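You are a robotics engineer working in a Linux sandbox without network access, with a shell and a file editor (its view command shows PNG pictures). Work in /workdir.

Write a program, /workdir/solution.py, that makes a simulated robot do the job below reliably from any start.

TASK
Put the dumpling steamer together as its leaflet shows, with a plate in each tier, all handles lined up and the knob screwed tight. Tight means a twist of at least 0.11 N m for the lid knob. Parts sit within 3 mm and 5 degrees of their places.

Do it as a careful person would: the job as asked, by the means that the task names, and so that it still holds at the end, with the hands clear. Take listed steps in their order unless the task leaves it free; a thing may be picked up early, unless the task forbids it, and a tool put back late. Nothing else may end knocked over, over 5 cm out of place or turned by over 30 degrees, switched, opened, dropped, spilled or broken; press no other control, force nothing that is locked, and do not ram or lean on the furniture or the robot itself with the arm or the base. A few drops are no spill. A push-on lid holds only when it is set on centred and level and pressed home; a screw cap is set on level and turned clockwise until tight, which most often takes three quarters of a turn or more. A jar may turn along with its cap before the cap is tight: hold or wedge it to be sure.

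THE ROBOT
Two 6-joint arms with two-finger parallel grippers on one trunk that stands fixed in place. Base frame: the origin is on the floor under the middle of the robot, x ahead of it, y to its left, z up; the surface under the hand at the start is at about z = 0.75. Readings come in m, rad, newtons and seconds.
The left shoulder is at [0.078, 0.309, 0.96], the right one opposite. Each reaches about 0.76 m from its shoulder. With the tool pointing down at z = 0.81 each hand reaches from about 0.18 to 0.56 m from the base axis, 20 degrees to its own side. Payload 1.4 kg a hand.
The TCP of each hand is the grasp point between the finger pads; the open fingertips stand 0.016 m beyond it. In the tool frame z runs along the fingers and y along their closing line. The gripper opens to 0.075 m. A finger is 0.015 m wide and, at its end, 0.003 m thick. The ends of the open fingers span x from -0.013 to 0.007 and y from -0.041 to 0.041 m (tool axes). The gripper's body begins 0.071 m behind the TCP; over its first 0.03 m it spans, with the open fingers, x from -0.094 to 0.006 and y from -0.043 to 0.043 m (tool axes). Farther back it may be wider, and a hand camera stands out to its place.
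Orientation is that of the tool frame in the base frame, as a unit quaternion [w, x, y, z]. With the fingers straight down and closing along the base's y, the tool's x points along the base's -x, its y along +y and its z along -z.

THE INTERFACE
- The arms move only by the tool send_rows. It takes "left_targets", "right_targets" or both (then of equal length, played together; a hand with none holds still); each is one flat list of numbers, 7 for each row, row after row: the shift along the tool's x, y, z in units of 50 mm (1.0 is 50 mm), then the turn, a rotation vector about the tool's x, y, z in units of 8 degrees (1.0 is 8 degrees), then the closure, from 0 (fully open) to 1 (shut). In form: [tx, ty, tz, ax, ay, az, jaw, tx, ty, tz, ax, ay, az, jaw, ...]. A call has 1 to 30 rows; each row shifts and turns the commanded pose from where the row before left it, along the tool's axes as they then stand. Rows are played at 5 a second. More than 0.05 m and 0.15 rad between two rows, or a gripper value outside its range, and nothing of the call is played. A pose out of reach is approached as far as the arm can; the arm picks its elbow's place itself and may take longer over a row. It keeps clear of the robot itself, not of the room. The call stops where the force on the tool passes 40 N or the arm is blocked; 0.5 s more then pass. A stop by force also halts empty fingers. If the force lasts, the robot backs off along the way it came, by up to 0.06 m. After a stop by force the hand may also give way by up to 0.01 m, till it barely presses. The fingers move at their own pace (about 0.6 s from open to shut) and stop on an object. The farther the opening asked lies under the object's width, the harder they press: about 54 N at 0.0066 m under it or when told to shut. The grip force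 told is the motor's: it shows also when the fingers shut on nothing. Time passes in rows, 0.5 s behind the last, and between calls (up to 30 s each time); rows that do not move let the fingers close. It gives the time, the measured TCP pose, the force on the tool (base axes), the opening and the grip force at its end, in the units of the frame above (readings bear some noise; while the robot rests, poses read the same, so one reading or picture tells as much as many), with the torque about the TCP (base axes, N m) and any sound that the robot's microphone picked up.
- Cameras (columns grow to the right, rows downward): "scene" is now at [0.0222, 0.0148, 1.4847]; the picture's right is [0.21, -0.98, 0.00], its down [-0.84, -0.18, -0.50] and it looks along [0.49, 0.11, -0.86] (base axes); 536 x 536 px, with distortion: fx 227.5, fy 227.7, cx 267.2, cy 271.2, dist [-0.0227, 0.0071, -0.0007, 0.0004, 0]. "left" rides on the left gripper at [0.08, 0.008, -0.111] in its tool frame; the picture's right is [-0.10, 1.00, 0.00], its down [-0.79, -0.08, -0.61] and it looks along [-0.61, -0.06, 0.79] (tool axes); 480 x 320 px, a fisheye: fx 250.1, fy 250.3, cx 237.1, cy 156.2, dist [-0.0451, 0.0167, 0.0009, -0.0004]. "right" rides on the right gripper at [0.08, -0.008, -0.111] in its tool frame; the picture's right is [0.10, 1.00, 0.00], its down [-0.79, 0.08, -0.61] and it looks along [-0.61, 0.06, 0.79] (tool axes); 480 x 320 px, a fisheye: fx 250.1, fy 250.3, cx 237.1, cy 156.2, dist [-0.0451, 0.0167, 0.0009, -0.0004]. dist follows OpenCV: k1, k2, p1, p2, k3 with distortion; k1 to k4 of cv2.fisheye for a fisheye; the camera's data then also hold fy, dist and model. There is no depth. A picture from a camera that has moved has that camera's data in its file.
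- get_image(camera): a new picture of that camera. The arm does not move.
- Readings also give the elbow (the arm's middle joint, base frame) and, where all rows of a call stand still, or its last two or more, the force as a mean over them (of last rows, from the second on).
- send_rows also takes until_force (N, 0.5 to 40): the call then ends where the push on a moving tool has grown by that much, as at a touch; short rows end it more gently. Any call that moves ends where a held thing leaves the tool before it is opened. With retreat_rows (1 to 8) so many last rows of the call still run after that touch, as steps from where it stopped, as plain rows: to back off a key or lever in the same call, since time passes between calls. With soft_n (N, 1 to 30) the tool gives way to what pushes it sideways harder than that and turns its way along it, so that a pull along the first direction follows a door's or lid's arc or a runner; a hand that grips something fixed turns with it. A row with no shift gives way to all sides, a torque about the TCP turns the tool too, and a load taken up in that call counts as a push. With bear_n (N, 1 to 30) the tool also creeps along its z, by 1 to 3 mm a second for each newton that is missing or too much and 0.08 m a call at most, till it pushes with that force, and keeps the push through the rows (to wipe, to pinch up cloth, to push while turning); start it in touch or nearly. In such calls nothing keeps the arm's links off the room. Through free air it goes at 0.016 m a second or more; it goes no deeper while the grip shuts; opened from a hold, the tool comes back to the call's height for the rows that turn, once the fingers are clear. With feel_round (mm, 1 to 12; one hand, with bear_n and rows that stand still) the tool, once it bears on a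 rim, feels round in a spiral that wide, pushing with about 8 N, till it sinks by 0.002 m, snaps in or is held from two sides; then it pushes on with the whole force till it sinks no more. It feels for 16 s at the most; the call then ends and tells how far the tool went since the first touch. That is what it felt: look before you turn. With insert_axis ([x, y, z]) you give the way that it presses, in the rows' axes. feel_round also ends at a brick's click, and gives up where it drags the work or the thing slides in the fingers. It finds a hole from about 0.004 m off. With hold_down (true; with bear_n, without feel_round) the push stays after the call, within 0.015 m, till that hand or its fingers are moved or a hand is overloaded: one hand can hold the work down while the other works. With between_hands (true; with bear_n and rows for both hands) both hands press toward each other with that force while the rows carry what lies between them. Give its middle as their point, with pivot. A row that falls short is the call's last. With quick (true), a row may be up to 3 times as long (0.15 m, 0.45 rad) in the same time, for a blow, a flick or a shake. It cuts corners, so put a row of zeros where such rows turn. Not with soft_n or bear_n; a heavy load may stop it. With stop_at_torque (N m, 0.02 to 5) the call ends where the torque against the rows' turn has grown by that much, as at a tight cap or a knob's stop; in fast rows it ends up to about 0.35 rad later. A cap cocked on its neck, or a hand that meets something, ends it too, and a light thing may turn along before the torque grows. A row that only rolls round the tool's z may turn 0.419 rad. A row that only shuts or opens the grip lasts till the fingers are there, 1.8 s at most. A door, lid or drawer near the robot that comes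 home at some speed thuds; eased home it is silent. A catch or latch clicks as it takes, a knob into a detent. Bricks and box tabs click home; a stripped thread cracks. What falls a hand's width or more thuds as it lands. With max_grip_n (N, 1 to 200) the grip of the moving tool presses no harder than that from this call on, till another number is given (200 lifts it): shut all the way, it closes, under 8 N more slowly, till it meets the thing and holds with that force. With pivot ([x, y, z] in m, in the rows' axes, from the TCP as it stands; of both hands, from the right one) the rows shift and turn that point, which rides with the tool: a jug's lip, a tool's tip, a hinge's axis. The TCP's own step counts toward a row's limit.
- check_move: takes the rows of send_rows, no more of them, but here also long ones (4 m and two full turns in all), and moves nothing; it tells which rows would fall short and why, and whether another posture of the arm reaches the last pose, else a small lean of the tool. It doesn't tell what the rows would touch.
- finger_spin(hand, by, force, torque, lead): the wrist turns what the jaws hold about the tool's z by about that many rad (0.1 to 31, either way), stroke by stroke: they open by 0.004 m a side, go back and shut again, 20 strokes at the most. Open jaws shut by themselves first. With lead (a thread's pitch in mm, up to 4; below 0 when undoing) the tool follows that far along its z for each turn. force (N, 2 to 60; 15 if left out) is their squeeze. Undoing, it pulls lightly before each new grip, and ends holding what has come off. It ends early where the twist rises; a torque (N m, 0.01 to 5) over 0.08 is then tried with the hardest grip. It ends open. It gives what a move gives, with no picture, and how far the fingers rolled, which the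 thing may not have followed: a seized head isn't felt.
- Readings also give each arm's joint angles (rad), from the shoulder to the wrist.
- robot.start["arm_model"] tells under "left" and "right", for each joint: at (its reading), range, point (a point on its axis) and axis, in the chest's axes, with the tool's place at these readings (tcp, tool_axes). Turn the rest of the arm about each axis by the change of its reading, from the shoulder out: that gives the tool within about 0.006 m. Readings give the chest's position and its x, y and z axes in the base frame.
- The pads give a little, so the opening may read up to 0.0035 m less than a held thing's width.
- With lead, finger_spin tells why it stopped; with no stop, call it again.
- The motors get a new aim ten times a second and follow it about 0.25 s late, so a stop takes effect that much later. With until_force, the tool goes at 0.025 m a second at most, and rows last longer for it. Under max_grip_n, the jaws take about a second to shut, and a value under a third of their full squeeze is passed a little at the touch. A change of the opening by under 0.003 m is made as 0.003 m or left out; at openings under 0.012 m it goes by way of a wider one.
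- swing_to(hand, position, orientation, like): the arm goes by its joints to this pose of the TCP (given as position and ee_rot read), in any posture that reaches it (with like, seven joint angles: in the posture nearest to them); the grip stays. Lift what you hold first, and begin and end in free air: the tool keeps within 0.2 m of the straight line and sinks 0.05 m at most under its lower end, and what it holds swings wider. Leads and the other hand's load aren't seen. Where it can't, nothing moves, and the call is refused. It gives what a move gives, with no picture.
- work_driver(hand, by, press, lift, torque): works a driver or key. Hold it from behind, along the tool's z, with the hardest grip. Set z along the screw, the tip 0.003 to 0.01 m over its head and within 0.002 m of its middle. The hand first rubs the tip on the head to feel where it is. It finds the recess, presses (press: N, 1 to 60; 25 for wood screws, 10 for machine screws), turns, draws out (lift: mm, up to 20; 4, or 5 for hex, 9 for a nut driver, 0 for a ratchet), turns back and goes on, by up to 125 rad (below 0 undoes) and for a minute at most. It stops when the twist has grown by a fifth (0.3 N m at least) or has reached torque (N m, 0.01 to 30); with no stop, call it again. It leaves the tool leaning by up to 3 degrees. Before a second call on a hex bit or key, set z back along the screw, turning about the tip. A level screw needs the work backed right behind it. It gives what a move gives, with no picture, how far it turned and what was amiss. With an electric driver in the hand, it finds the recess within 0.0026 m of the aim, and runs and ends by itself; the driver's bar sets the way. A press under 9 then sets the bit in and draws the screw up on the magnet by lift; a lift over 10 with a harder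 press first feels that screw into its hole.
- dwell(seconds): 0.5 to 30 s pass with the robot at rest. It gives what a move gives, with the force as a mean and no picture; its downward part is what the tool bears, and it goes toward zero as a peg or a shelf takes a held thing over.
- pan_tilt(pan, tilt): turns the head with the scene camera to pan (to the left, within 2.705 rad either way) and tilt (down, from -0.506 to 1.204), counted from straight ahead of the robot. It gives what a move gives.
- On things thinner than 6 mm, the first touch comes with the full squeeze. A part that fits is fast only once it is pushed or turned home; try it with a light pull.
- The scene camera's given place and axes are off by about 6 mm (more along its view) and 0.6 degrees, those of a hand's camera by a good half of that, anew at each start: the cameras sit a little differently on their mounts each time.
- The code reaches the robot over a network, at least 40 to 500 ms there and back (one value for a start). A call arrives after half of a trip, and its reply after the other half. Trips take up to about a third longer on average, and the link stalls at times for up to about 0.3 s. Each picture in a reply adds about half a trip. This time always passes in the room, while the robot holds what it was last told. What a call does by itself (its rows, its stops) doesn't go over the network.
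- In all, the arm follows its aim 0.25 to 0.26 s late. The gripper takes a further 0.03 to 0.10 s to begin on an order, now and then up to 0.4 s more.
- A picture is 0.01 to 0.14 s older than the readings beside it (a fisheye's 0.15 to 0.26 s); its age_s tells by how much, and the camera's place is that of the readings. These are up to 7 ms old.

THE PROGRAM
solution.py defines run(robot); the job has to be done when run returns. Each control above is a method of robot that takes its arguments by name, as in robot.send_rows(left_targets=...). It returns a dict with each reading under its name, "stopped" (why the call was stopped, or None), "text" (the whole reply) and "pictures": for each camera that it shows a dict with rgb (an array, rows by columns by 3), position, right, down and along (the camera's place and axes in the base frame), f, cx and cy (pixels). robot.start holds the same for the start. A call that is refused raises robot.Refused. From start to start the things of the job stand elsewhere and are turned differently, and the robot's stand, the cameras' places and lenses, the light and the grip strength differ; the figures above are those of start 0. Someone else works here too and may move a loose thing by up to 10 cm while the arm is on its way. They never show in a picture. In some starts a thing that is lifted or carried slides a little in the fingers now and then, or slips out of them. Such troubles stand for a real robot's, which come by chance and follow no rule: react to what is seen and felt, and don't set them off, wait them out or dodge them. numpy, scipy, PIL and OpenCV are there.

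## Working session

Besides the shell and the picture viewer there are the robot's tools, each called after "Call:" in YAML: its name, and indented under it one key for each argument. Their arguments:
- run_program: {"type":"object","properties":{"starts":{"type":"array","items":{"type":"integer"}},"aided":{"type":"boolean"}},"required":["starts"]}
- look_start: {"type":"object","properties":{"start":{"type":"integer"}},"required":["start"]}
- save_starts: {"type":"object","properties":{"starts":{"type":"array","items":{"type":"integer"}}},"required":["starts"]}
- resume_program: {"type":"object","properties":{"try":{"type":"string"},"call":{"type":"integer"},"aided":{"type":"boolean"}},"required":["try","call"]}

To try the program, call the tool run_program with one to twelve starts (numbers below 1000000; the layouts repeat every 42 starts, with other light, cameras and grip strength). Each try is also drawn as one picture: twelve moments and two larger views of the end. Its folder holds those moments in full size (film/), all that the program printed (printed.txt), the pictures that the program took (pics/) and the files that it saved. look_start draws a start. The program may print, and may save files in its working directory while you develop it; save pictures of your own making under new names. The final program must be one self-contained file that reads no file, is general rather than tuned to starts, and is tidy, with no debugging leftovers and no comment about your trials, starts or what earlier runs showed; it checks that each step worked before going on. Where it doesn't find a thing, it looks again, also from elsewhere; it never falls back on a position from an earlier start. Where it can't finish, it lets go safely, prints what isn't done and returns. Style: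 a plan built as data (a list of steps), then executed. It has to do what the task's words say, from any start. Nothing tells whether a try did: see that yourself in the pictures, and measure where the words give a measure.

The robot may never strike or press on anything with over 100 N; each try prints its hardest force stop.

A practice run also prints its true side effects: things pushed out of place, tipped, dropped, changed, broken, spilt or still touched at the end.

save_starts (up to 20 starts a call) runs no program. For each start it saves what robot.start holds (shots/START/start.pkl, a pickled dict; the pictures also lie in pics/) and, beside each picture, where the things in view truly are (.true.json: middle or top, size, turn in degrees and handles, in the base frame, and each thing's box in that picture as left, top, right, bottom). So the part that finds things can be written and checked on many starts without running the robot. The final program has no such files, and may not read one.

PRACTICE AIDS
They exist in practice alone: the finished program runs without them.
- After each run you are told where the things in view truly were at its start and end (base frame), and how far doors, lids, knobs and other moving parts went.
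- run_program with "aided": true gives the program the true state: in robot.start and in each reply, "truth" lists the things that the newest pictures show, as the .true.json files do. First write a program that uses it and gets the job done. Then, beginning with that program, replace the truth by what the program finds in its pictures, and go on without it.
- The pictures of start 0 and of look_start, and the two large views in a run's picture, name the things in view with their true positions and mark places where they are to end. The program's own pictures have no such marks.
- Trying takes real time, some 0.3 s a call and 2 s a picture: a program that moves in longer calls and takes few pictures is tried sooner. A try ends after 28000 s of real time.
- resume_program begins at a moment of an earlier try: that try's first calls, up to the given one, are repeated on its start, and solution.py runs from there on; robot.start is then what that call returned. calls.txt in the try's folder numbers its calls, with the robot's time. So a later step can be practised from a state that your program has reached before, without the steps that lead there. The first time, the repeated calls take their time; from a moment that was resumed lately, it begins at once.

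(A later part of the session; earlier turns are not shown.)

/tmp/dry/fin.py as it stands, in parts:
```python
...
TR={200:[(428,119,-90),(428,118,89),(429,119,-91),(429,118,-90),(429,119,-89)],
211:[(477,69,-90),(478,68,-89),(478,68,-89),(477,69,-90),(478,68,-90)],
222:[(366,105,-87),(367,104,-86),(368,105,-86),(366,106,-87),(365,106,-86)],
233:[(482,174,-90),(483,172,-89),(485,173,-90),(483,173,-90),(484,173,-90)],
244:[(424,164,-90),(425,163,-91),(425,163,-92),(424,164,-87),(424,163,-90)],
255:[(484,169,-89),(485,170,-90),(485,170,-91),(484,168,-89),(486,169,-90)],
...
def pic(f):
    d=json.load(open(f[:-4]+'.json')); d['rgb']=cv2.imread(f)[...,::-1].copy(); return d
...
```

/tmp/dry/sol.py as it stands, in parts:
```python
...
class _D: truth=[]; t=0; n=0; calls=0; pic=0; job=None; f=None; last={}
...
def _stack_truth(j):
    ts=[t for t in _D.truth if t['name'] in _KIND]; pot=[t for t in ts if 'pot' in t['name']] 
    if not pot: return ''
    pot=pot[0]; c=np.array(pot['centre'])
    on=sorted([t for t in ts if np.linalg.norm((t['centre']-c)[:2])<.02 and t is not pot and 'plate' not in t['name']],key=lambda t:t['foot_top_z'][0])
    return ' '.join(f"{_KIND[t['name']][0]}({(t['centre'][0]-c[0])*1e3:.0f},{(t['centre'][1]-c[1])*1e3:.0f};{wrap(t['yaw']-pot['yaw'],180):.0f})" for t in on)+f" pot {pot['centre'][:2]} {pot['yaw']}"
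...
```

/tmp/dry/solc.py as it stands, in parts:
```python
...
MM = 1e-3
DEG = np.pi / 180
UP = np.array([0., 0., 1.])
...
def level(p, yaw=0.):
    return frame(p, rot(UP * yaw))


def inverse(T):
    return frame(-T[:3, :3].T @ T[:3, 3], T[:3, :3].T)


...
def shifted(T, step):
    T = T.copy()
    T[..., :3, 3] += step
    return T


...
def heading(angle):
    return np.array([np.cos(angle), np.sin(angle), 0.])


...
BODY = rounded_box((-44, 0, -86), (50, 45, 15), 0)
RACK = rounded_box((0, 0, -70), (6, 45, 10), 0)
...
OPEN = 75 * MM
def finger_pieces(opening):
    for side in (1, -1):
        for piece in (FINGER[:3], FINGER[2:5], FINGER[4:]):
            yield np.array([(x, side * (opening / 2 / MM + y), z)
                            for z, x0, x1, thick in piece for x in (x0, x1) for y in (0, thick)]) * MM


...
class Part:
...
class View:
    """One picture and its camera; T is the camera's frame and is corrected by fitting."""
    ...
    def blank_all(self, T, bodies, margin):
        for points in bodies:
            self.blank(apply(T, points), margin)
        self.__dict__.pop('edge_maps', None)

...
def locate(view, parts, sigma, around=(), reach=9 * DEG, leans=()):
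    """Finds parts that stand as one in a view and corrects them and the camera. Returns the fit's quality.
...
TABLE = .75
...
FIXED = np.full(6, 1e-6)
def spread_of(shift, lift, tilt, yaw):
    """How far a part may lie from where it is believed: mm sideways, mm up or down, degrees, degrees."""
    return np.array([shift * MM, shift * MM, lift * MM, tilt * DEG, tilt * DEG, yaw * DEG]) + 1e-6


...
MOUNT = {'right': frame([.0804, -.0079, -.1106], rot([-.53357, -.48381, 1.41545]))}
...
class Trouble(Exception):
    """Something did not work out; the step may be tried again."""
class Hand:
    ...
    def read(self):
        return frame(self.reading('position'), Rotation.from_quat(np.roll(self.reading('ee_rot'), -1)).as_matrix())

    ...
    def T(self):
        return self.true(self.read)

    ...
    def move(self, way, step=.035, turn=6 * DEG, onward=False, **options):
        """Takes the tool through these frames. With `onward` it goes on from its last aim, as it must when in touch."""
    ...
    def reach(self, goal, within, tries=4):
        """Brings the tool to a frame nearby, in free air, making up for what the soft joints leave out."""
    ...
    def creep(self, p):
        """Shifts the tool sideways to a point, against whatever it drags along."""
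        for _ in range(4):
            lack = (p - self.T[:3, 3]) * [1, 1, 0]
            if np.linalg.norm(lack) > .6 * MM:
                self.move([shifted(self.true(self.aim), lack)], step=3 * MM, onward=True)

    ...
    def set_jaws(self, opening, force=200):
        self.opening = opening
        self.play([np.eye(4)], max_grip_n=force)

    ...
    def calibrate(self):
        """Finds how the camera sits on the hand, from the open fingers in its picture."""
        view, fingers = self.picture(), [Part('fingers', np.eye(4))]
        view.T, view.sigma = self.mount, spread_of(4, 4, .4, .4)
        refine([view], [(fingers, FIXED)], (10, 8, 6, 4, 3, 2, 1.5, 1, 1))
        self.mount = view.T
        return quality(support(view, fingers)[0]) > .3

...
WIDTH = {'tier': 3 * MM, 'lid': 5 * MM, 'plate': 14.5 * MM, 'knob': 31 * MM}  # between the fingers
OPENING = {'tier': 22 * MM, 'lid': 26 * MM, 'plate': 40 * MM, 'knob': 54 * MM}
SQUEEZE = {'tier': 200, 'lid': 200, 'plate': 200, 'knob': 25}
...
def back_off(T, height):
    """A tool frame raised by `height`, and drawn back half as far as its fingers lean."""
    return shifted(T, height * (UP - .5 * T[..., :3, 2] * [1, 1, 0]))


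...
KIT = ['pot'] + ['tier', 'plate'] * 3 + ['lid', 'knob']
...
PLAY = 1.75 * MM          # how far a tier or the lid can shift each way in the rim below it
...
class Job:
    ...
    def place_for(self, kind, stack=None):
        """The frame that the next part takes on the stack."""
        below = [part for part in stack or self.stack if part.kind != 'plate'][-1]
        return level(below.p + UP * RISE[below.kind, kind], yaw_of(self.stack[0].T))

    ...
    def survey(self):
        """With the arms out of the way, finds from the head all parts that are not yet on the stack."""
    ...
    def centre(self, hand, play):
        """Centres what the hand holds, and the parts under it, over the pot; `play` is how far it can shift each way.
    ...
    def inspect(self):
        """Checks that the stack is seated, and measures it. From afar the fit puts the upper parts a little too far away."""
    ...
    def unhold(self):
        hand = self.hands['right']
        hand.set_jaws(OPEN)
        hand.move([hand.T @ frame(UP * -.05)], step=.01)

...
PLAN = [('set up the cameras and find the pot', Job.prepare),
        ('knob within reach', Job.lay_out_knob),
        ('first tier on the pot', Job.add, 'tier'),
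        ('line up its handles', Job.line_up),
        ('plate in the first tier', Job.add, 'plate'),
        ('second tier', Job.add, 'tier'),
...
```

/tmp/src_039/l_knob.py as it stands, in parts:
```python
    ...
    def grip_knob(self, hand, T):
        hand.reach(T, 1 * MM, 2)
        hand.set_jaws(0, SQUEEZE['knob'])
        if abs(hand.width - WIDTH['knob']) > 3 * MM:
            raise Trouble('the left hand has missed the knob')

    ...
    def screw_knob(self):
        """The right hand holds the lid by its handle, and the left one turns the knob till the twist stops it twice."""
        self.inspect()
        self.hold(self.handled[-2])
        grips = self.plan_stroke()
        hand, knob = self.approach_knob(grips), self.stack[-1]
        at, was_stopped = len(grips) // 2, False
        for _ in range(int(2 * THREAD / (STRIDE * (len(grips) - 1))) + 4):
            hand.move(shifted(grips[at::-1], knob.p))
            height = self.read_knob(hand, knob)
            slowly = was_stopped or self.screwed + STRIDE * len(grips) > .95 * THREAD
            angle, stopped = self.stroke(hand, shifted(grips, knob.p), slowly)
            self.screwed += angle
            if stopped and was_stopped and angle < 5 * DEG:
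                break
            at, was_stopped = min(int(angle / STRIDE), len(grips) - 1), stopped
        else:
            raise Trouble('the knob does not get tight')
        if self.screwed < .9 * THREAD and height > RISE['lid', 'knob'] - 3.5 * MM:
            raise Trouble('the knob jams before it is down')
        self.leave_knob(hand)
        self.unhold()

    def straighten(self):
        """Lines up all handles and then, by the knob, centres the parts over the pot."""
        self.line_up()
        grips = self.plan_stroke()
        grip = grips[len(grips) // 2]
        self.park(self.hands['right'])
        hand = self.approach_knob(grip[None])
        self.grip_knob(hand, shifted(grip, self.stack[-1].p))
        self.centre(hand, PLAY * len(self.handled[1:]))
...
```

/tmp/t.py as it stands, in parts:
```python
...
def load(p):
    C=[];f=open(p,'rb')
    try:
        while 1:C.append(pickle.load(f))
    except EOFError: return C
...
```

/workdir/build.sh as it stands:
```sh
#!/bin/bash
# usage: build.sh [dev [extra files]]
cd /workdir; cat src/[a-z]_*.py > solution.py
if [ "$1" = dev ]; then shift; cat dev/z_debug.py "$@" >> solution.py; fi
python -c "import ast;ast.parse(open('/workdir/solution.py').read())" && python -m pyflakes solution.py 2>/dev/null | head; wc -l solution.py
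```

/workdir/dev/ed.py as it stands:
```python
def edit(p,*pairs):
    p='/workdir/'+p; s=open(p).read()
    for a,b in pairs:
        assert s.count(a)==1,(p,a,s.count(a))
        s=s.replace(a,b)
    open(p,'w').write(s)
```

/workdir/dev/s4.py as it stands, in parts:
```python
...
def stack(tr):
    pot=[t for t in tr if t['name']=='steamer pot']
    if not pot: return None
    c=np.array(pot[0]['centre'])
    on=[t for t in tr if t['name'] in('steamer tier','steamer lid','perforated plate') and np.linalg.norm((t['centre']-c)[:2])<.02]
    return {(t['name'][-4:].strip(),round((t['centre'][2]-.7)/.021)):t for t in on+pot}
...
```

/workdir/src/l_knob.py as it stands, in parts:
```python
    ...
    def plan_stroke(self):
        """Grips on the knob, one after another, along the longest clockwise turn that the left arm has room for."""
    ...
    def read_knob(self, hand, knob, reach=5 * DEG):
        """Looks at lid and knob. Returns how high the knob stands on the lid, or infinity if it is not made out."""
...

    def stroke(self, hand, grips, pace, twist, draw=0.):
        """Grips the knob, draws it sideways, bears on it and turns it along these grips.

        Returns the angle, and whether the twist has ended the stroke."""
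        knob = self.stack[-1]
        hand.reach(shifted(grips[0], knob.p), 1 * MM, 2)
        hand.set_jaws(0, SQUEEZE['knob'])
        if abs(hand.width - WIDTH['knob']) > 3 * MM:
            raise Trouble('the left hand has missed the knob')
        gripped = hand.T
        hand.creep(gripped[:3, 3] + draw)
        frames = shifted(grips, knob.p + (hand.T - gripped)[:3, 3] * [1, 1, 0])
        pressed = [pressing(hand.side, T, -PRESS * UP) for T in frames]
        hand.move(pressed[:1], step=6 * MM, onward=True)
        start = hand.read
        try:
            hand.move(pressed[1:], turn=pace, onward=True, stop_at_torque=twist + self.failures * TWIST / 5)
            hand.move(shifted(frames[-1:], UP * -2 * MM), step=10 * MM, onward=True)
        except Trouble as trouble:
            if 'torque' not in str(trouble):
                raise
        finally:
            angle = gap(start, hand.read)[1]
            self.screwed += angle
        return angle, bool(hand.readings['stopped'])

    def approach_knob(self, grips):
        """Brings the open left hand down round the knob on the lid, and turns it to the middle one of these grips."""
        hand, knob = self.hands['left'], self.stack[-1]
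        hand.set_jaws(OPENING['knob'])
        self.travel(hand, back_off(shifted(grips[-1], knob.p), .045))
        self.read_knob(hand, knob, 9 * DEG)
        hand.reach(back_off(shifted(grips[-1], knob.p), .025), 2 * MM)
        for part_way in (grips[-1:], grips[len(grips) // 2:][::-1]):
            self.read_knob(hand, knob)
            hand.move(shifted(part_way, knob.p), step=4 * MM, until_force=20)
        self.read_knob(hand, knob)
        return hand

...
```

```bash
cd /tmp/dry && nproc && cat > fin2.py <<'E'
from fin import *
def one(s):
    tr=np.array(TR[s],float)
    d=f'/workdir/runs/057_start{s}/pics/'
    key=lambda f:int(os.path.basename(f).split('_')[0])
    class R: start=st
    job=Job(R); job.stack=[Part('pot',level([*tr[0,:2]*MM,TABLE],tr[0,2]*DEG))]; job.loose=[]
    for k in KIT[1:]: job.stack.append(Part(k,job.place_for(k)))
    out={}
    for side,hand in job.hands.items():
        fs=sorted(glob.glob(d+f'*_{side}.png'),key=key)
        hand.picture=lambda:View(pic(fs[1])); hand.calibrate()
        pos=lambda f:np.array(json.load(open(f[:-4]+'.json'))['position'])
        near=[f for f in fs if np.linalg.norm(pos(f)-pos(fs[-1]))<.06]
        rows=[];n=2
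        for f in near:
            v=View(pic(f)); T=v.T@inverse(MOUNT[side]); C=T@hand.mount; v.T=C
            v.blank_all(T,(*finger_pieces(OPEN),BODY,RACK),2); v.pivot,v.sigma=inverse(hand.mount)[:3,3],spread_of(7,5,2,2)
            fits=[]
            for m in {n,min(n+2,8)}:
                v.T=C; locate(v,job.stack[:m],FIXED,(),9*DEG); q=locate(v,job.stack[:m],FIXED,(),0); fits.append((q,m,v.T))
            q,n,F=max(fits,key=lambda x:x[0])
            ax=C[:3,:3]@F[:3,:3].T@UP
            rows.append((key(f),n,q,*ax[:2]*170,np.linalg.norm(pos(f)-pos(fs[-1]))/MM))
        out[side]=np.array(rows)
    return s,out,tr[1:,:2]-tr[0,:2]
if __name__=='__main__':
    from multiprocessing import Pool
    res=Pool(4).map(one,list(TR)); pickle.dump(res,open('fin2.pkl','wb'))
    for s,o,t in res:
        print(s,'true',t.ravel())
        for side,r in o.items():
            r=r.copy(); r[:,3:5]-=r[-1,3:5]
            print('  ',side[0],' '.join(f'{int(a[0])}/{int(a[1])}({a[3]:.1f},{a[4]:.1f})'+('*' if a[5]>20 else '') for a in r))
E
time OMP_NUM_THREADS=1 python fin2.py
```

```text
2
200 true [ 0. -1.  1.  0.  1. -1.  1.  0.]
   l 95/2(1.9,0.8) 98/2(1.9,0.8) 207/4(1.7,1.6) 209/4(1.6,1.5) 334/6(1.1,1.0) 336/6(0.9,1.1) 468/8(-1.5,-1.6) 470/8(-1.4,-1.3) 519/8(-1.3,-1.4) 701/8(0.0,0.0)
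   r 97/2(-0.7,-0.1) 99/2(-0.9,-0.0) 208/4(-0.5,0.8) 211/4(-0.5,0.6) 335/6(-2.5,0.9) 337/6(-2.6,1.0) 469/8(-1.5,-0.2) 471/8(-1.3,-0.2) 520/8(-1.8,-0.5) 702/8(0.0,0.0)
211 true [ 1. -1.  1. -1.  0.  0.  1. -1.]
   l 67/2(1.6,-1.1) 69/2(1.4,-1.1) 195/4(2.8,1.1) 198/4(3.0,1.2) 333/6(1.6,-1.3) 336/6(1.7,-1.2) 486/8(-0.5,-0.1) 488/8(-0.6,-0.2) 535/8(-0.4,0.0) 795/8(1.1,-1.6) 808/8(2.4,-1.3) 811/8(2.3,-1.2) 814/8(1.1,-0.7) 818/8(-0.2,0.3) 823/8(0.0,0.0)
   r 68/2(0.6,0.6) 70/2(0.6,0.7) 196/4(2.6,2.4) 199/4(2.8,2.4) 334/6(2.5,0.6) 337/6(2.5,0.3) 487/8(1.1,0.8) 489/8(0.9,0.6) 536/8(1.5,0.5) 796/8(3.5,-0.5) 824/8(0.0,0.0)
222 true [ 1. -1.  2.  0.  0.  1. -1.  1.]
   l 58/2(-1.0,-0.3) 60/2(-0.7,0.3) 190/4(-1.0,0.7) 192/4(-1.0,0.9) 321/6(-2.8,-1.6) 323/6(-2.6,-1.6) 469/8(-3.5,0.2) 471/8(-3.0,0.1) 531/8(-2.3,1.4) 710/8(0.0,0.0)
   r 0/2(-1.7,-0.5)* 59/2(0.8,-1.3) 62/2(0.9,-1.1) 191/4(-0.3,-0.9) 194/4(-0.4,-0.4) 322/6(0.3,-1.2) 324/6(0.3,-1.2) 470/8(1.9,-1.6) 472/8(1.8,-1.6) 532/8(1.8,-0.4) 711/8(0.0,0.0)
233 true [ 1. -2.  3. -1.  1. -1.  2. -1.]
   l 113/2(0.5,-0.7) 115/2(0.4,-0.4) 228/4(1.8,0.8) 230/4(1.8,0.8) 359/6(2.1,-1.1) 361/6(1.8,-1.1) 508/8(-0.1,-0.9) 510/8(-0.3,-0.8) 554/8(-0.5,-0.3) 745/8(0.8,-0.7) 758/8(1.8,-0.9) 761/8(0.8,-0.7) 764/8(0.4,0.1) 767/8(-0.1,0.4) 773/8(0.0,0.0)
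   r 114/2(-0.9,0.5) 117/2(-0.7,0.5) 229/4(0.5,1.0) 231/4(1.1,1.7) 360/6(1.9,1.4) 362/6(2.2,1.0) 509/8(2.6,1.0) 511/8(2.6,0.8) 555/8(3.5,1.2) 746/8(2.5,1.3) 774/8(0.0,0.0)
244 true [ 1. -1.  1. -1.  0.  0.  0. -1.]
   l 59/2(1.8,-1.7) 61/2(1.7,-1.8) 185/4(3.2,-0.4) 187/4(3.2,-0.4) 310/6(2.2,-1.7) 312/6(2.2,-1.7) 453/8(0.6,0.6) 455/8(0.7,0.8) 635/8(0.4,0.3) 802/8(3.2,0.0) 811/8(2.6,-0.3) 814/8(2.2,-0.5) 817/8(1.6,-0.9) 821/8(1.3,-1.3) 826/8(0.9,-1.5) 835/8(1.0,-1.5) 838/8(1.2,-1.8) 841/8(2.5,-2.0) 844/8(2.2,-1.7) 849/8(0.0,0.0)
   r 60/2(0.5,-0.0) 63/2(0.6,-0.0) 186/4(2.9,1.2) 188/4(2.8,0.7) 311/6(2.3,-0.2) 313/6(2.1,-0.4) 454/8(0.2,1.9) 456/8(0.3,1.4) 636/8(0.2,1.8) 803/8(2.1,2.7) 827/8(2.3,-0.5) 850/8(0.0,0.0)
255 true [ 1.  1.  1.  1.  0. -1.  2.  0.]
   l 64/2(1.8,0.8) 66/2(1.8,0.9) 188/4(2.3,2.0) 190/4(2.2,2.2) 320/6(2.1,3.0) 322/6(2.2,2.9) 466/8(0.7,0.8) 468/8(0.8,1.0) 518/8(0.7,1.0) 714/8(3.4,1.1) 726/8(2.9,2.0) 729/8(2.8,2.5) 732/8(0.6,0.8) 735/8(-0.4,0.2) 740/8(0.0,0.0)
   r 65/2(-1.1,-0.5) 67/2(-1.2,-0.4) 189/4(0.7,0.4)* 191/4(0.8,-0.0)* 321/6(-1.5,0.9) 323/6(-1.5,0.7) 467/8(2.7,0.3) 469/8(3.0,0.6) 519/8(2.5,0.3) 715/8(1.8,-0.5) 741/8(0.0,0.0)
266 true [ 1. -1.  2.  0.  1. -1.  2. -1.]
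   l 60/2(2.5,2.5)* 63/2(2.6,2.4)* 78/2(2.2,4.0)* 81/2(2.2,3.6)* 85/2(1.2,-0.0)* 88/2(1.6,-0.0)* 94/2(1.6,0.9)* 210/4(2.1,0.9)* 212/4(2.6,2.1)* 342/6(1.8,1.3)* 344/6(1.8,1.2)* 488/8(0.9,1.8)* 490/8(0.9,1.9)* 547/8(2.4,2.5)* 724/8(-1.3,-1.3)* 771/8(-1.4,-2.3) 785/8(1.3,-0.2) 788/8(1.5,0.4) 791/8(1.3,0.4) 795/8(1.0,-0.1) 800/8(0.0,0.0)
   r 61/2(-1.6,1.8)* 64/2(-1.7,1.9)* 96/2(-1.5,1.9)* 211/4(-0.8,1.5)* 213/4(-0.8,1.5)* 343/6(-1.2,1.5)* 346/6(-1.1,1.5)* 489/8(-0.6,2.6)* 491/8(-0.5,2.9)* 548/8(1.1,3.8)* 725/8(-0.8,-2.0)* 772/8(-1.0,-2.1) 801/8(0.0,0.0)
277 true [ 1. -1.  2. -1.  0. -1.  0.  1.]
   l 65/2(2.0,0.9) 67/2(2.0,1.1) 197/4(3.0,2.9) 199/4(2.8,2.8) 330/6(2.9,2.2) 332/6(3.2,2.2) 467/8(-0.9,-0.1) 469/8(-0.5,-0.1) 506/8(-0.9,-0.4) 681/8(-0.8,-0.6) 694/8(-0.3,-0.3) 697/8(-0.7,-0.1) 700/8(-0.5,0.0) 703/8(-0.4,0.3) 708/8(0.0,0.0)
   r 66/2(0.9,1.3) 69/2(0.9,1.6) 198/4(1.0,3.0) 200/4(1.3,3.0) 331/6(3.1,2.4) 333/6(3.2,2.4) 468/8(1.6,0.9) 470/8(1.7,0.8) 507/8(1.4,0.0) 682/8(0.0,0.0) 709/8(0.0,0.0)
288 true [ 1. -1.  2. -1.  0. -2.  1. -2.]
   l 65/2(1.9,1.0) 67/2(1.8,0.9) 204/4(2.0,0.9) 206/4(2.1,0.7) 343/6(1.9,1.3) 345/6(1.9,1.4) 492/8(0.1,0.2) 494/8(0.6,0.5) 568/8(0.8,0.6) 864/8(1.8,-0.4) 874/8(-0.3,-0.8) 877/8(0.0,-0.7) 880/8(1.7,-0.8) 883/8(2.1,-0.6) 888/8(1.1,-0.3) 904/8(0.0,-0.4) 907/8(0.3,0.0) 910/8(0.4,-0.2) 913/8(-0.5,-0.4) 918/8(0.0,0.0)
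   r 66/2(0.1,1.8) 68/2(0.0,1.6) 205/4(0.9,2.1) 207/4(0.7,2.2) 344/6(-0.1,2.3) 347/6(-0.2,2.3) 493/8(1.1,0.6) 495/8(1.0,0.5) 569/8(1.7,0.9) 865/8(-1.0,0.8) 889/8(-0.3,-0.0) 919/8(0.0,0.0)
299 true [ 1. -1.  2.  0.  3. -1.  4.  0.]
   l 61/2(-0.5,-0.5) 64/2(-0.6,-0.3) 181/4(-0.1,-0.2) 183/4(-0.3,-0.2) 316/6(-0.6,-0.8) 318/6(-0.6,-0.8) 463/8(-1.8,0.5) 465/8(-1.8,0.5) 502/8(-1.7,-0.1) 690/8(0.0,0.0)
   r 62/2(1.1,0.0) 65/2(0.3,-0.2) 182/4(-1.1,-0.2) 185/4(-1.1,-0.5) 317/6(-0.2,-0.2) 319/6(-0.0,-0.0) 464/8(-1.0,-0.7) 466/8(-0.8,-0.8) 503/8(-1.1,-0.5) 691/8(0.0,0.0)
310 true [ 1. -1.  2. -1.  1. -2.  0. -1.]
   l 64/2(1.1,0.7) 66/2(1.0,0.8) 202/4(1.5,0.4) 204/4(1.7,0.4) 334/6(2.0,0.5) 336/6(2.0,0.6) 350/6(2.3,1.3) 353/8(3.2,0.9) 356/8(0.7,0.1) 361/8(1.0,0.2) 377/8(0.3,0.2) 380/8(1.0,0.5) 385/8(0.8,0.6) 540/8(-0.9,-0.5) 542/8(-0.5,0.0) 612/8(-0.5,-0.1) 810/8(-0.5,-0.0) 825/8(0.0,-0.4) 829/8(-0.0,-0.4) 832/8(0.0,-0.5) 835/8(0.0,-0.5) 840/8(-0.2,-0.3) 852/8(-0.0,0.3) 855/8(0.0,0.5) 858/8(-0.1,0.2) 861/8(-0.4,0.1) 866/8(-0.7,0.1) 878/8(-0.1,0.0) 881/8(-0.0,0.1) 884/8(-0.3,0.1) 887/8(0.4,-0.1) 892/8(0.0,0.0)
   r 65/2(0.5,1.4) 67/2(0.5,1.5) 203/4(1.0,1.3) 205/4(0.9,1.2) 335/6(2.6,1.7) 337/6(2.9,1.7) 362/6(-0.1,1.6) 386/6(-0.3,2.3) 541/8(3.1,1.4) 543/8(2.9,1.5) 613/8(3.3,1.3) 811/8(1.1,1.2) 841/8(1.6,0.5) 867/8(0.7,0.4) 893/8(0.0,0.0)
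321 true [ 0. -1.  0.  0.  1. -1.  0.  1.]
   l 63/2(1.5,0.7) 65/2(1.5,0.7) 190/4(2.1,0.6) 192/4(2.3,0.5) 312/6(1.1,-0.9) 314/6(1.2,-0.9) 452/8(-0.2,0.1) 454/8(-0.2,0.2) 493/8(-0.1,0.2) 684/8(0.0,-0.2) 695/8(0.1,0.1) 700/8(0.0,0.0)
   r 64/2(0.0,1.8) 67/2(-0.1,1.8) 191/4(2.6,1.0) 193/4(2.3,0.9) 313/6(1.4,0.6) 315/6(1.1,0.5) 453/8(2.9,-0.6) 455/8(3.1,-0.4) 494/8(3.1,0.0) 685/8(-0.7,0.6) 701/8(0.0,0.0)
real	6m55.710s
user	12m43.088s
sys	0m7.971s
```

```bash
cd /workdir; cat dev/z_debug.py | cut -c1-220; grep -n "^PLAY\|^HANDLE\|^PRESS\|^TWIST\|^SNUG\|^STRIDE" src/*.py; sed -n 1,105p src/h_job.py
```

```text
# ======== development hooks
import sys, pickle, os, time, traceback
np.set_printoptions(precision=1, suppress=True, linewidth=200, floatmode='fixed')
_KIND={'steamer pot':'pot','steamer tier':'tier','steamer lid':'lid','perforated plate':'plate','lid knob':'knob'}
class _D: truth=[]; t=0; n=0; calls=0; pic=0; job=None; f=None; last={}
def note(*a):
    if _D.f is None: _D.f=open('trace.txt','w')
    print(f'{_D.t:6.1f} c{_D.calls}',*a,file=_D.f,flush=True)
def _who(n=2,m=3):
    f=sys._getframe(n); out=[]
    while f and len(out)<m:
        if not f.f_code.co_name.startswith(('_','<')): out.append(f.f_code.co_name)
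        f=f.f_back
    return '<'.join(out)
def _true(part):
    c=apply(part.T,UP*part.shape.height/2)
    ts=[t for t in _D.truth if _KIND.get(t['name'])==part.kind]
    return min(ts,key=lambda t:np.linalg.norm(t['centre']-c)) if ts else None
def _err(part):
    t=_true(part)
    if not t: return ''
    c=apply(part.T,UP*part.shape.height/2)
    return f"{part.kind} err {(c-t['centre'])/MM} yaw {wrap(yaw_of(part.T)-t['yaw']*DEG,np.pi)/DEG if part.shape.handle_z else 0:.1f} tilt {tilt_of(part.T)/DEG:.1f}/{t['tilt']}"
def _rel(a,b):
    ta,tb=_true(a),_true(b)
    if not ta or not tb: return ''
    return f"TRUE {a.kind}-{b.kind} {(np.array(ta['centre'])-tb['centre'])/MM-UP*(a.shape.height-b.shape.height)/2/MM} yaw {wrap((ta['yaw']-tb['yaw'])*DEG,np.pi)/DEG:.0f} tilt {ta['tilt']} EST {(apply(a.T,UP*a.shape.heig
def _draw(view,parts,around=(),sc=2,im=None):
    if im is None:
        im=cv2.resize((255*(view.rgb[...,::-1]/255.)**.8).astype(np.uint8),None,fx=sc,fy=sc,interpolation=cv2.INTER_CUBIC)
    m=cv2.resize(view.open,None,fx=sc,fy=sc,interpolation=cv2.INTER_NEAREST); im[cv2.Canny(m*255,50,100)>0]=(255,128,0)
    for e in edges_of(view,parts,around):
        if not len(e.pixels): continue
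        o,b=e.match(.8)
        for q,a,bb in zip(e.pixels,e.along,b):
            q=(q+.5)*sc-.5; cv2.line(im,tuple(((q-a*sc*.6)*16).astype(int)),tuple(((q+a*sc*.6)*16).astype(int)),(0,255,0) if bb>.4 else (0,0,255),1,cv2.LINE_AA,4)
    return im
def _save(view,im,tag):
    os.makedirs('fits',exist_ok=True)
    im=np.ascontiguousarray(im[::-1,::-1]) if view.fisheye else im.copy()
    cv2.putText(im,f'{_D.pic} {tag}',(5,22),0,.7,(0,255,255),2); cv2.imwrite(f'fits/{_D.pic:03d}.jpg',im,[1,85])
_locate=locate
def locate(view,parts,sigma,around=(),reach=9*DEG,leans=()):
    t0=time.process_time(); rel=inverse(view.T)@parts[-1].T
    case=dict(T=view.T,pivot=view.pivot,vsigma=view.sigma,open=np.packbits(view.open),parts=[(p.kind,p.T) for p in parts],sigma=sigma,around=[(p.kind,p.T) for p in around],reach=reach,leans=leans,pic=_D.pic,who=_who(),tr
    h=_D.job.hands.get(_D.cam); case.update(read=h.read,mount=h.mount,side=h.side)
    q=_locate(view,parts,sigma,around,reach,leans)
    d,a=gap(rel,inverse(view.T)@parts[-1].T)
    s=support(view,parts,around).sum(0)
    case.update(q=q,T2=view.T,parts2=[p.T for p in parts]); pickle.dump(case,open('cases.pkl','ab'))
    note(f'  pic{_D.pic} {_who()} q {q:.2f} ({s[0,1]:.0f}+{s[1,1]:.0f}) moved {d/MM:.1f} {a/DEG:.1f} {_err(parts[-1]) if "find_load" not in _who() else parts[-1].kind} [{time.process_time()-t0:.1f}s]')
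    view._im=_draw(view,parts,around,im=getattr(view,'_im',None)); _save(view,view._im,f'{_who()} {q:.2f}')
    return q
def _wrap(cls,name,after):
    f=getattr(cls,name)
    def _g(self,*a,**k):
        r=f(self,*a,**k); after(self,r,*a,**k); return r
    setattr(cls,name,_g)
def _after_trust(h,r,view):
    b=h.error_at(h.read); s=f'    bias {b[0]/MM} {b[1]/DEG}'
    if h.load and _D.job.stack: s+=' '+_rel(h.load,_D.job.stack[0] if h.load.kind!='knob' else _D.job.stack[-1])
    note(s)
_wrap(Hand,'trust',_after_trust)
def _after_load(h,r,view):
    g=inverse(h.grip); note(f'    in hand {g[:3,3]/MM} z {g[:3,2]*57.3} w {h.width/MM:.1f}')
_wrap(Hand,'find_load',_after_load)
def _after_move(h,r,way,**k):
    e=(h.read-h.aim)[:3,3]/MM; s=''
    if h.load and _D.job.stack and apart(h.load.T,_D.job.stack[0].T)<.03: s=_rel(h.load,_D.job.stack[0] if h.load.kind!='knob' else _D.job.stack[-1])
    note(f'{h.side} {_who(3,2)} n{len(way)} to {(h.T[:3,3]/MM).round().astype(int)} off {e} {gap(h.read,h.aim)[1]/DEG:.1f} F {np.array(h.reading("contact_force"))} Tz {h.reading("ft_torque")[2]:.2f} {s}')
_wrap(Hand,'move',_after_move)
_wrap(Hand,'set_jaws',lambda h,r,o,*a,**k:note(f'{h.side} jaws {o/MM:.0f} -> {h.width/MM:.1f} {h.reading("grip_force")}'))
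_wrap(Hand,'calibrate',lambda h,r:note(f'{h.side} mount {r} {(h.mount-MOUNT[h.side])[:3,3]/MM}'))
def _after_survey(j,r,*a):
    note('SURVEY stack',len(j.stack),_err(j.stack[0]) if j.stack else '')
    if not j.stack or len(j.stack)==1 or j.failures:
        for p in j.loose: note('   ',(p.p/MM).round().astype(int),_err(p) or p.kind)
    pickle.dump(dict(calls=_D.calls,pic=_D.pic,T=j.scene.T,stack=[(p.kind,p.T) for p in j.stack],loose=[(p.kind,p.T) for p in j.loose],on_table=j.on_table,truth=_D.truth,head_bias=j.head_bias,hands={s:(h.mount,h.errors) 
    _save(j.scene,_draw(j.scene,j.stack+j.loose),'survey')
_wrap(Job,'survey',_after_survey)
def _after_plan(j,w):
    T=w.part.T@w.grip; G=w.goal@w.grip
    note(f'PLAN {w.part.kind} {w.side} final {w.final} cost {w.cost:.1f} from {(w.part.p/MM).round()} to {(w.goal[:3,3]/MM).round()} tilt {np.arccos(-T[2,2])/DEG:.0f} yaw {np.arctan2(-T[0,1],T[1,1])/DEG:.0f} -> {np.arcta
_pick=Job.pick
def _pick2(self,w): _after_plan(self,w); return _pick(self,w)
Job.pick=_pick2
_poses=knob_poses
def knob_poses(view,knob,around):
    global locate
    l=locate; locate=_locate; r=_poses(view,knob,around); locate=l
    b=max(r,key=lambda f:f[0]); note(f'  pic{_D.pic} POSES',' '.join(f'{q*100:.0f}' for q,_ in r),_err(Part('knob',b[1])))
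    T=view.T; p=Part('knob',b[1]); _locate(view,[p],spread_of(1,1,.5,2),around,10*DEG); _save(view,_draw(view,[p]),'poses'); view.T=T
    return r
_wrap(Job,'misfit',lambda j,r,p:note(f'    misfit {_who(3,2)} {r:.2f} {_rel(p,j.handled[-1])}'))
_wrap(Job,'__init__',lambda j,r,*a:setattr(_D,'job',j))
def _stack_truth(j):
    ts=[t for t in _D.truth if t['name'] in _KIND]; pot=[t for t in ts if 'pot' in t['name']] 
    if not pot: return ''
    pot=pot[0]; c=np.array(pot['centre'])
    on=sorted([t for t in ts if np.linalg.norm((t['centre']-c)[:2])<.02 and t is not pot and 'plate' not in t['name']],key=lambda t:t['foot_top_z'][0])
    return ' '.join(f"{_KIND[t['name']][0]}({(t['centre'][0]-c[0])*1e3:.0f},{(t['centre'][1]-c[1])*1e3:.0f};{wrap(t['yaw']-pot['yaw'],180):.0f})" for t in on)+f" pot {pot['centre'][:2]} {pot['yaw']}"
def _after_read(j,_r,views):
    pot=j.stack[0]
    note('    STACK est',' '.join(f"{p.kind[0]}({(p.p-pot.p)[0]/MM:.1f},{(p.p-pot.p)[1]/MM:.1f};{twist_of(p,pot)/DEG:.1f})" for p in j.handled[1:]),'TRUE',_stack_truth(j))
    for k,view in enumerate(views): _D.pic-=1-k; _save(view,_draw(view,j.handled),'read_stack'); _D.pic+=1-k
_wrap(Job,'read_stack',_after_read)
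_wrap(Job,'lean_from',lambda j,r,p,v:r>1.8*DEG and note(f'    LEAN {j.stack.index(p)} {r/DEG:.1f}'))
_is_seen=is_seen
def is_seen(f): note(f'    SEEN q {quality(f):.2f} black {f[1,0]:.0f}/{f[1,1]:.0f}'); return _is_seen(f)
def _knob_truth():
    k=[t for t in _D.truth if t['name']=='lid knob']; l=[t for t in _D.truth if t['name']=='steamer lid']
    return f"TRUE knob z {(k[0]['centre'][2]-l[0]['centre'][2])*1e3+10:.0f} rel yaw {(k[0]['yaw']-l[0]['yaw'])%360:.0f} lid {l[0]['centre']} yaw {l[0]['yaw']} tilt {l[0]['tilt']}" if k and l else ''
_wrap(Job,'read_knob',lambda j,r,*a:note(f'KNOB {r/MM:.1f} screwed {j.screwed/DEG:.0f}',_knob_truth()))
_wrap(Job,'stroke',lambda j,r,*a:note(f'STROKE {r[0]/DEG:.0f} {r[1]}'))
_wrap(Job,'plan_stroke',lambda j,g:note('STROKEPLAN',len(g),np.arccos(-g[0,2,2])/DEG,np.arctan2(-g[[0,-1],0,1],g[[0,-1],1,1])/DEG))
_attempt=attempt
def attempt(job,name,*a):
    note('STEP',name); r=_attempt(job,name,*a); note('DONE' if r else 'FAILED',name)
    _snap(job); return r
def _snap(job):
    import copy
    st=dict(calls=_D.calls,wall=Room.wall,job={k:v for k,v in job.__dict__.items() if k not in('robot','hands','scene','stack','loose','ghosts')},ghosts=[(p.kind,p.T) for p in job.ghosts],stack=[(p.kind,p.T) for p in job
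        scene=(_D.scene_pic,job.scene.T),hands={s:{k:v for k,v in h.__dict__.items() if k not in('robot','load')} for s,h in job.hands.items()})
    pickle.dump(st,open(f'snap{_D.calls}.pkl','wb'))
def _restore(robot,path):
    st=pickle.load(open(path,'rb')); job=Job(robot); job.__dict__.update(st['job'])
    job.stack=[Part(*x) for x in st['stack']]; job.loose=[Part(*x) for x in st['loose']]; job.ghosts=[Part(*x) for x in st.get('ghosts',[])]
    _D.scene_pic=st['scene'][0]; job.scene=View(st['scene'][0]); job.scene.T=st['scene'][1]
    for s,h in job.hands.items(): h.__dict__.update(st['hands'][s])
    _D.calls=st['calls']; Room.wall=st.get('wall',Room.wall); return job
_init=Trouble.__init__
def _trouble(self,*a): note('TROUBLE',*a,_who()); _init(self,*a)
Trouble.__init__=_trouble
class _Robot:
    def __init__(s,r): s.r=r; s.start=r.start; s.Refused=r.Refused; _D.truth=r.start.get('truth',[])
    def __getattr__(s,name):
        def _call(**k):
            rep=getattr(s.r,name)(**k); _D.calls+=1; _D.t=rep.get('time_s',_D.t); _D.truth=rep.get('truth',_D.truth)
            extra=[l for l in rep['text'].split('\n') if not l.startswith(('left_','right_','chest','head','time','left joints','right joints','taken'))]
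            if extra: note('  TEXT',[e[:200] for e in extra])
            pickle.dump((name,k,{a:b for a,b in rep.items() if a not in('pictures','text')},_who(2,4)),open('calls.pkl','ab'))
            for c,p in rep.get('pictures',{}).items():
                _D.pic+=1; _D.cam=c; _D.scene_pic=p if c=='scene' else getattr(_D,'scene_pic',None); pickle.dump((_D.pic,c,p),open('pics.pkl','ab'))
            return rep
        return _call
_run=run
def run(robot):
    try: _run(_Robot(robot))
    except Exception: note(traceback.format_exc()); print(traceback.format_exc()[-600:])
    print('time',_D.t,'calls',_D.calls,'pics',_D.pic,'cpu',round(time.process_time()))
def _all_truth(j):
    ts=[t for t in _D.truth if t['name'] in _KIND]; pot=[t for t in ts if 'pot' in t['name']]
    if not pot: return ''
    c=np.array(pot[0]['centre']); on=sorted([t for t in ts if np.linalg.norm((t['centre']-c)[:2])<.02 and t is not pot[0]],key=lambda t:t['foot_top_z'][0])
    return ' '.join(f"{_KIND[t['name']][0]}({(t['centre'][0]-c[0])*1e3:.0f},{(t['centre'][1]-c[1])*1e3:.0f})" for t in on)+f" pot {pot[0]['centre'][:2]}"
_centre=Job.centre
def _centre2(j,hand,*x):
    a=_all_truth(j); r=_centre(j,hand,*x); note('CENTRE',a,'->',_all_truth(j),'|',_stack_truth(j)); return r
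_wrap(Hand,'creep',lambda h,r,p:note('  CREEP',p[:2]/MM,h.T[:2,3]/MM,_all_truth(_D.job)))
Job.centre=_centre2
for _n in ('prepare','lay_out_knob','add','line_up','mount_knob','screw_knob','withdraw','recover'):
    def _mk(f):
        def _g(*a,**k):
            try: return f(*a,**k)
            except Trouble: raise
            except Exception: note('ERROR',traceback.format_exc()); raise
        return _g
    _f=getattr(Job,_n); _h=_mk(_f); setattr(Job,_n,_h); PLAN[:]=[(s[0],_h,*s[2:]) if s[1] is _f else s for s in PLAN]
src/h_job.py:8:PLAY = 1.75 * MM          # how far a tier or the lid can shift each way in the rim below it
src/h_job.py:10:STRIDE = 10 * DEG         # between the grips along a stroke
src/h_job.py:11:TWIST = .17               # N m that end a stroke
src/h_job.py:12:SNUG = .3                 # N m that end the last one: the 0.11 that are asked, and what the wrist's friction may add
src/h_job.py:13:PRESS = 16                # N that keep the parts from sliding on each other while the knob is turned
src/h_job.py:14:HANDLE = 35.5 * MM        # from end to end of a handle


# ---------------------------------------------------------------- the job

KIT = ['pot'] + ['tier', 'plate'] * 3 + ['lid', 'knob']
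RISE = {('pot', 'tier'): 60 * MM, ('tier', 'tier'): 42 * MM, ('tier', 'plate'): 13 * MM,
        ('tier', 'lid'): 42 * MM, ('lid', 'knob'): 36 * MM}
PLAY = 1.75 * MM          # how far a tier or the lid can shift each way in the rim below it
THREAD = 4 * 2 * np.pi    # how far the knob turns on its stud
STRIDE = 10 * DEG         # between the grips along a stroke
TWIST = .17               # N m that end a stroke
SNUG = .3                 # N m that end the last one: the 0.11 that are asked, and what the wrist's friction may add
PRESS = 16                # N that keep the parts from sliding on each other while the knob is turned
HANDLE = 35.5 * MM        # from end to end of a handle
PARK = {'left': tool((.17, .55, 1.02), 60 * DEG, 10 * DEG), 'right': tool((.24, -.33, 1.), 0, 0)}
HEAD = dict(pan=.33, tilt=.95)
LEANS = ring(6 * DEG, 0, 6)


def all_round(T, count):
    return [T @ level((0, 0, 0), k * 2 * np.pi / count) for k in range(count)]


def turns_of(kind, T):
    """The frames that are as good as T for this kind of part."""
    return all_round(T, 2 if SHAPES[kind].handle_z else 24)


class Job:
    def __init__(self, robot):
        self.robot, readings = robot, dict(robot.start)
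        self.hands = {side: Hand(robot, side, readings) for side in SIGN}
        self.loose, self.stack = [], []
        self.head_bias = np.eye(4)
        self.scene = None
        self.on_table = []
        self.ghosts = []
        self.failed = []
        self.lifted = None
        self.failures = 0
        self.screwed = 0.

    def others(self, *parts):
        return [part for part in self.stack + self.loose if part not in parts]

    def other_hand(self, hand):
        return self.hands['left' if hand.side == 'right' else 'right']

    @property
    def handled(self):
        """The parts of the stack that have handles, from the pot up."""
        return [part for part in self.stack if part.shape.handle_z]

    def on_stack(self, part):
        return any(apart(part.T, pot.T) < .06 for pot in self.stack[:1])

    def place_for(self, kind, stack=None):
        """The frame that the next part takes on the stack."""
        below = [part for part in stack or self.stack if part.kind != 'plate'][-1]
        return level(below.p + UP * RISE[below.kind, kind], yaw_of(self.stack[0].T))

    def stack_before(self, kind):
        """The stack as it will be when the last part of this kind is due."""
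        stack = list(self.stack)
        for next_kind in KIT[len(stack):len(KIT) - 1 - KIT[::-1].index(kind)]:
            stack.append(Part(next_kind, self.place_for(next_kind, stack)))
        return stack

    # ------------------------------------------------------------ moving and looking

    def free_way(self, hand, goal, balls=None):
        load = apply(inverse(hand.grip), hand.load.shape.surface) if hand.load else None

        def room_at(frames):
            return clearance(hand.side, frames, hand.width, self.others(hand.load), load, balls=balls)

        return route(hand.side, hand.T, goal, room_at, .03) or route(hand.side, hand.T, goal, room_at, .015)

    def travel(self, hand, goal):
        other = self.other_hand(hand)
        for _ in range(3):
            way = self.free_way(hand, goal, other.balls if span(other.T, PARK[other.side]) > .08 else None)
            if not way:
                raise Trouble(f'the {hand.side} hand has no free way')
            hand.move(way, step=.025 if hand.load else .035)
            distance, angle = gap(hand.T, goal)
            if distance < .02 and angle < 8 * DEG:
                return
        raise Trouble(f'the {hand.side} hand does not get there')

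    def park(self, hand):
        if gap(hand.T, PARK[hand.side])[0] > .03:
            self.travel(hand, PARK[hand.side])

    def stand_by(self, hand, goal):
        """Brings an empty hand to a place, with its fingers out of its camera's way."""
        if hand.opening != OPEN:
            hand.set_jaws(OPEN)
        if span(hand.T, goal) > .03:
            self.travel(hand, goal)

    def go_to_look(self, p, distance, parts=(), suits=lambda gaze: True):
        """Brings a hand's camera where it sees a point, or the parts there, from about this far and along a gaze that suits.

        Returns that hand, or None if there is no such place."""
```

```bash
cd /workdir && python - <<'E'
exec(open('dev/ed.py').read())
edit('src/l_knob.py',
('''    def stroke(self, hand, grips, pace, twist, draw=0.):''',
'''    def grip_knob(self, hand, grip):
        hand.reach(shifted(grip, self.stack[-1].p), 1 * MM, 2)
        hand.set_jaws(0, SQUEEZE['knob'])
        if abs(hand.width - WIDTH['knob']) > 3 * MM:
            raise Trouble('the left hand has missed the knob')

    def leave_knob(self, hand):
        hand.set_jaws(OPENING['knob'])
        hand.move([back_off(hand.T, .012), back_off(hand.T, .05)], step=.008)

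    def stroke(self, hand, grips, pace, twist, draw=0.):'''),
('''        hand.reach(shifted(grips[0], knob.p), 1 * MM, 2)
        hand.set_jaws(0, SQUEEZE['knob'])
        if abs(hand.width - WIDTH['knob']) > 3 * MM:
            raise Trouble('the left hand has missed the knob')
        gripped''','''        self.grip_knob(hand, grips[0])
        gripped'''),
('''        hand.set_jaws(OPENING['knob'])
        hand.move([back_off(hand.T, .012), back_off(hand.T, .05)], step=.008)
        self.unhold()
''','''        self.leave_knob(hand)
        self.unhold()

    def centre_stack(self):
        """Centres lid and tiers by feel, held by the knob: the cameras hardly tell an even lean of the stack from their own."""
        grips = self.plan_stroke()
        hand = self.approach_knob(grips)
        self.grip_knob(hand, grips[len(grips) // 2])
        self.centre(hand, PLAY * (len(self.handled) - 1))
        self.leave_knob(hand)
'''))
E
cat > /tmp/x.py <<'E'

def _setup(job):
    for h in job.hands.values(): h.calibrate()
    job.robot.get_image(camera='scene')
    pot=[t for t in _D.truth if 'pot' in t['name']][0]
    job.stack=[Part('pot',level([*pot['centre'][:2],TABLE],pot['yaw']*DEG))]
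    for k in KIT[1:]: job.stack.append(Part(k,job.place_for(k)))
    job.stack[-1].T=shifted(job.stack[-1].T,UP*-4*MM)
    job.survey(); job.inspect(); print('start',_stack_truth(job))
def _test(job,d):
    grips=job.plan_stroke(); hand=job.approach_knob(grips); job.grip_knob(hand,grips[len(grips)//2])
    if d is not None:
        hand.creep(hand.T[:3,3]+4*MM*heading(d*DEG)); hand.set_jaws(OPENING['knob']); job.read_knob(hand,job.stack[-1]); job.grip_knob(hand,grips[len(grips)//2])
    job.robot.get_image(camera='right'); a=_stack_truth(job)
    job.centre(hand,PLAY*4); b=_stack_truth(job); job.leave_knob(hand)
    print(a,'\n  ->',b,'\n  ->',_stack_truth(job))
PLAN[:]=[('setup',_setup),('t',_test,None),('t',_test,120),('t',_test,240)]
E
./build.sh dev /tmp/x.py
```

```text
2366 solution.py
```

Call:
resume_program:
  try: "057_start299"
  call: 640
  aided: true

```text
start 299: the program ran to its end; ended at 1995 s after 306 calls; force stops 0; side effects: none; picture: runs/058_start299/film.png
truly, at the start (base frame, m): steamer pot middle [0.476, 0.114, 0.785], turned -96.0 degrees; steamer tier middle [0.4, 0.349, 0.784], turned -57.0 degrees; perforated plate middle [0.374, -0.113, 0.77], turned -88.0 degrees; steamer tier middle [0.569, 0.365, 0.784], turned -57.0 degrees; perforated plate middle [0.573, -0.091, 0.77], turned -113.0 degrees; steamer tier middle [0.382, 0.538, 0.784], turned -57.0 degrees; perforated plate middle [0.358, -0.363, 0.77], turned 27.0 degrees; steamer lid middle [0.552, 0.554, 0.78], turned -57.0 degrees; lid knob middle [0.567, -0.234, 0.77], turned -169.0 degrees; plate board middle [0.459, -0.192, 0.754], turned -88.0 degrees; tier board middle [0.476, 0.452, 0.754], turned -85.0 degrees
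truly, at the end (base frame, m): steamer pot middle [0.479, 0.115, 0.785], turned -97.0 degrees; steamer tier middle [0.48, 0.114, 0.836], turned -97.0 degrees; steamer tier middle [0.48, 0.115, 0.878], turned -98.0 degrees; steamer tier middle [0.481, 0.115, 0.92], turned -100.0 degrees; steamer lid middle [0.481, 0.116, 0.958], turned -99.0 degrees; lid knob middle [0.481, 0.116, 0.98], turned 179.0 degrees; plate board middle [0.459, -0.192, 0.754], turned -88.0 degrees; steamer leaflet middle [0.832, 0.124, 0.883], turned -93.0 degrees; tier board middle [0.476, 0.452, 0.754], turned -85.0 degrees
start t(1,-1;0) t(2,0;1) t(3,-1;-1) l(4,0;-2) k(4,0;-85) pot [0.479, 0.115] -97.0
t(1,-1;0) t(2,0;1) t(3,-1;-1) l(4,0;-2) k(4,0;-84) pot [0.479, 0.115] -97.0 
  -> t(1,-1;0) t(1,-1;0) t(1,-2;-3) l(1,-2;-2) k(1,-2;-85) pot [0.479, 0.115] -97.0 
  -> t(1,-1;0) t(1,-1;0) t(1,-2;-3) l(1,-2;-2) k(1,-2;-85) pot [0.479, 0.115] -97.0
t(1,-1;0) t(1,-1;0) t(1,-2;-3) l(-1,0;-2) k(-1,0;-85) pot [0.479, 0.115] -97.0 
  -> t(1,-1;0) t(3,-1;-1) t(3,-1;-2) l(3,0;-2) k(3,0;-84) pot [0.479, 0.115] -97.0 
  -> t(1,-1;0) t(3,-1;-1) t(3,-1;-2) l(3,0;-2) k(3,0;-84) pot [0.479, 0.115] -97.0
t(1,-1;0) t(3,-1;-1) t(3,-2;-2) l(2,-4;-2) k(2,-4;-84) pot [0.479, 0.115] -97.0 
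  -> t(1,-1;0) t(1,0;-1) t(2,0;-3) l(2,1;-2) k(2,1;-84) pot [0.479, 0.115] -97.0 
  -> t(1,-1;0) t(1,0;-1) t(2,0;-3) l(2,1;-2) k(2,1;-84) pot [0.479, 0.115] -97.0
time 1994.7 calls 306 pics 23 cpu 19
```

```bash
cd /workdir && cp -r src dev/keep/src_058 && cp dev/keep/src_057/*.py src/ && ./build.sh && cmp solution.py runs/057_start299/solution.py && cmp solution.py dev/keep/clean_057.py && echo SAME && grep -n "truth\|print(" solution.py
cat > /tmp/pl.py <<'E'
import glob,os,json,cv2,numpy as np,pickle
res=pickle.load(open('/tmp/dry/fin2.pkl','rb'))
key=lambda f:int(os.path.basename(f).split('_')[0])
rows=[]
for s,o,t in res:
    d=f'/workdir/runs/057_start{s}/pics/'; fs=sorted(glob.glob(d+'*.png'),key=key); r=o['right']; ims=[]
    for n in (2,4,6):
        a=r[(r[:,1]==n)][:,0].max(); b=r[r[:,1]==n+2][:,0].min()
        ref=np.array(json.load(open(d+f'{int(a):03d}_right.json'))['position'])
        c=[f for f,g in zip(fs,fs[1:]) if a<key(f)<b and 'scene' in g and 'scene' not in f]
        c=[f for f in c if -.15<json.load(open(f[:-4]+'.json'))['position'][1]<.36] or c
        ims.append((f'{s} plate {n//2}',c[-1]))
    ims.append((f'{s} end',[f for f in fs if 'right' in f][-1]))
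    for tag,f in ims:
        im=cv2.resize(cv2.imread(f)[::-1,::-1],(246,164),interpolation=cv2.INTER_AREA); cv2.putText(im,tag,(4,14),0,.5,(0,255,255),1); rows.append(im)
cv2.imwrite('/tmp/c.png',np.vstack([np.hstack(rows[i:i+8]) for i in range(0,48,8)]))
E
timeout 60 python /tmp/pl.py
```

```text
2165 solution.py
SAME
1129:        """Takes a fitted view's camera as the truth about where the hand is."""
2155:            print(f'{name}: {trouble}')
2163:            print('Not done:', '; '.join(name for name, *_ in PLAN[done:]))
```

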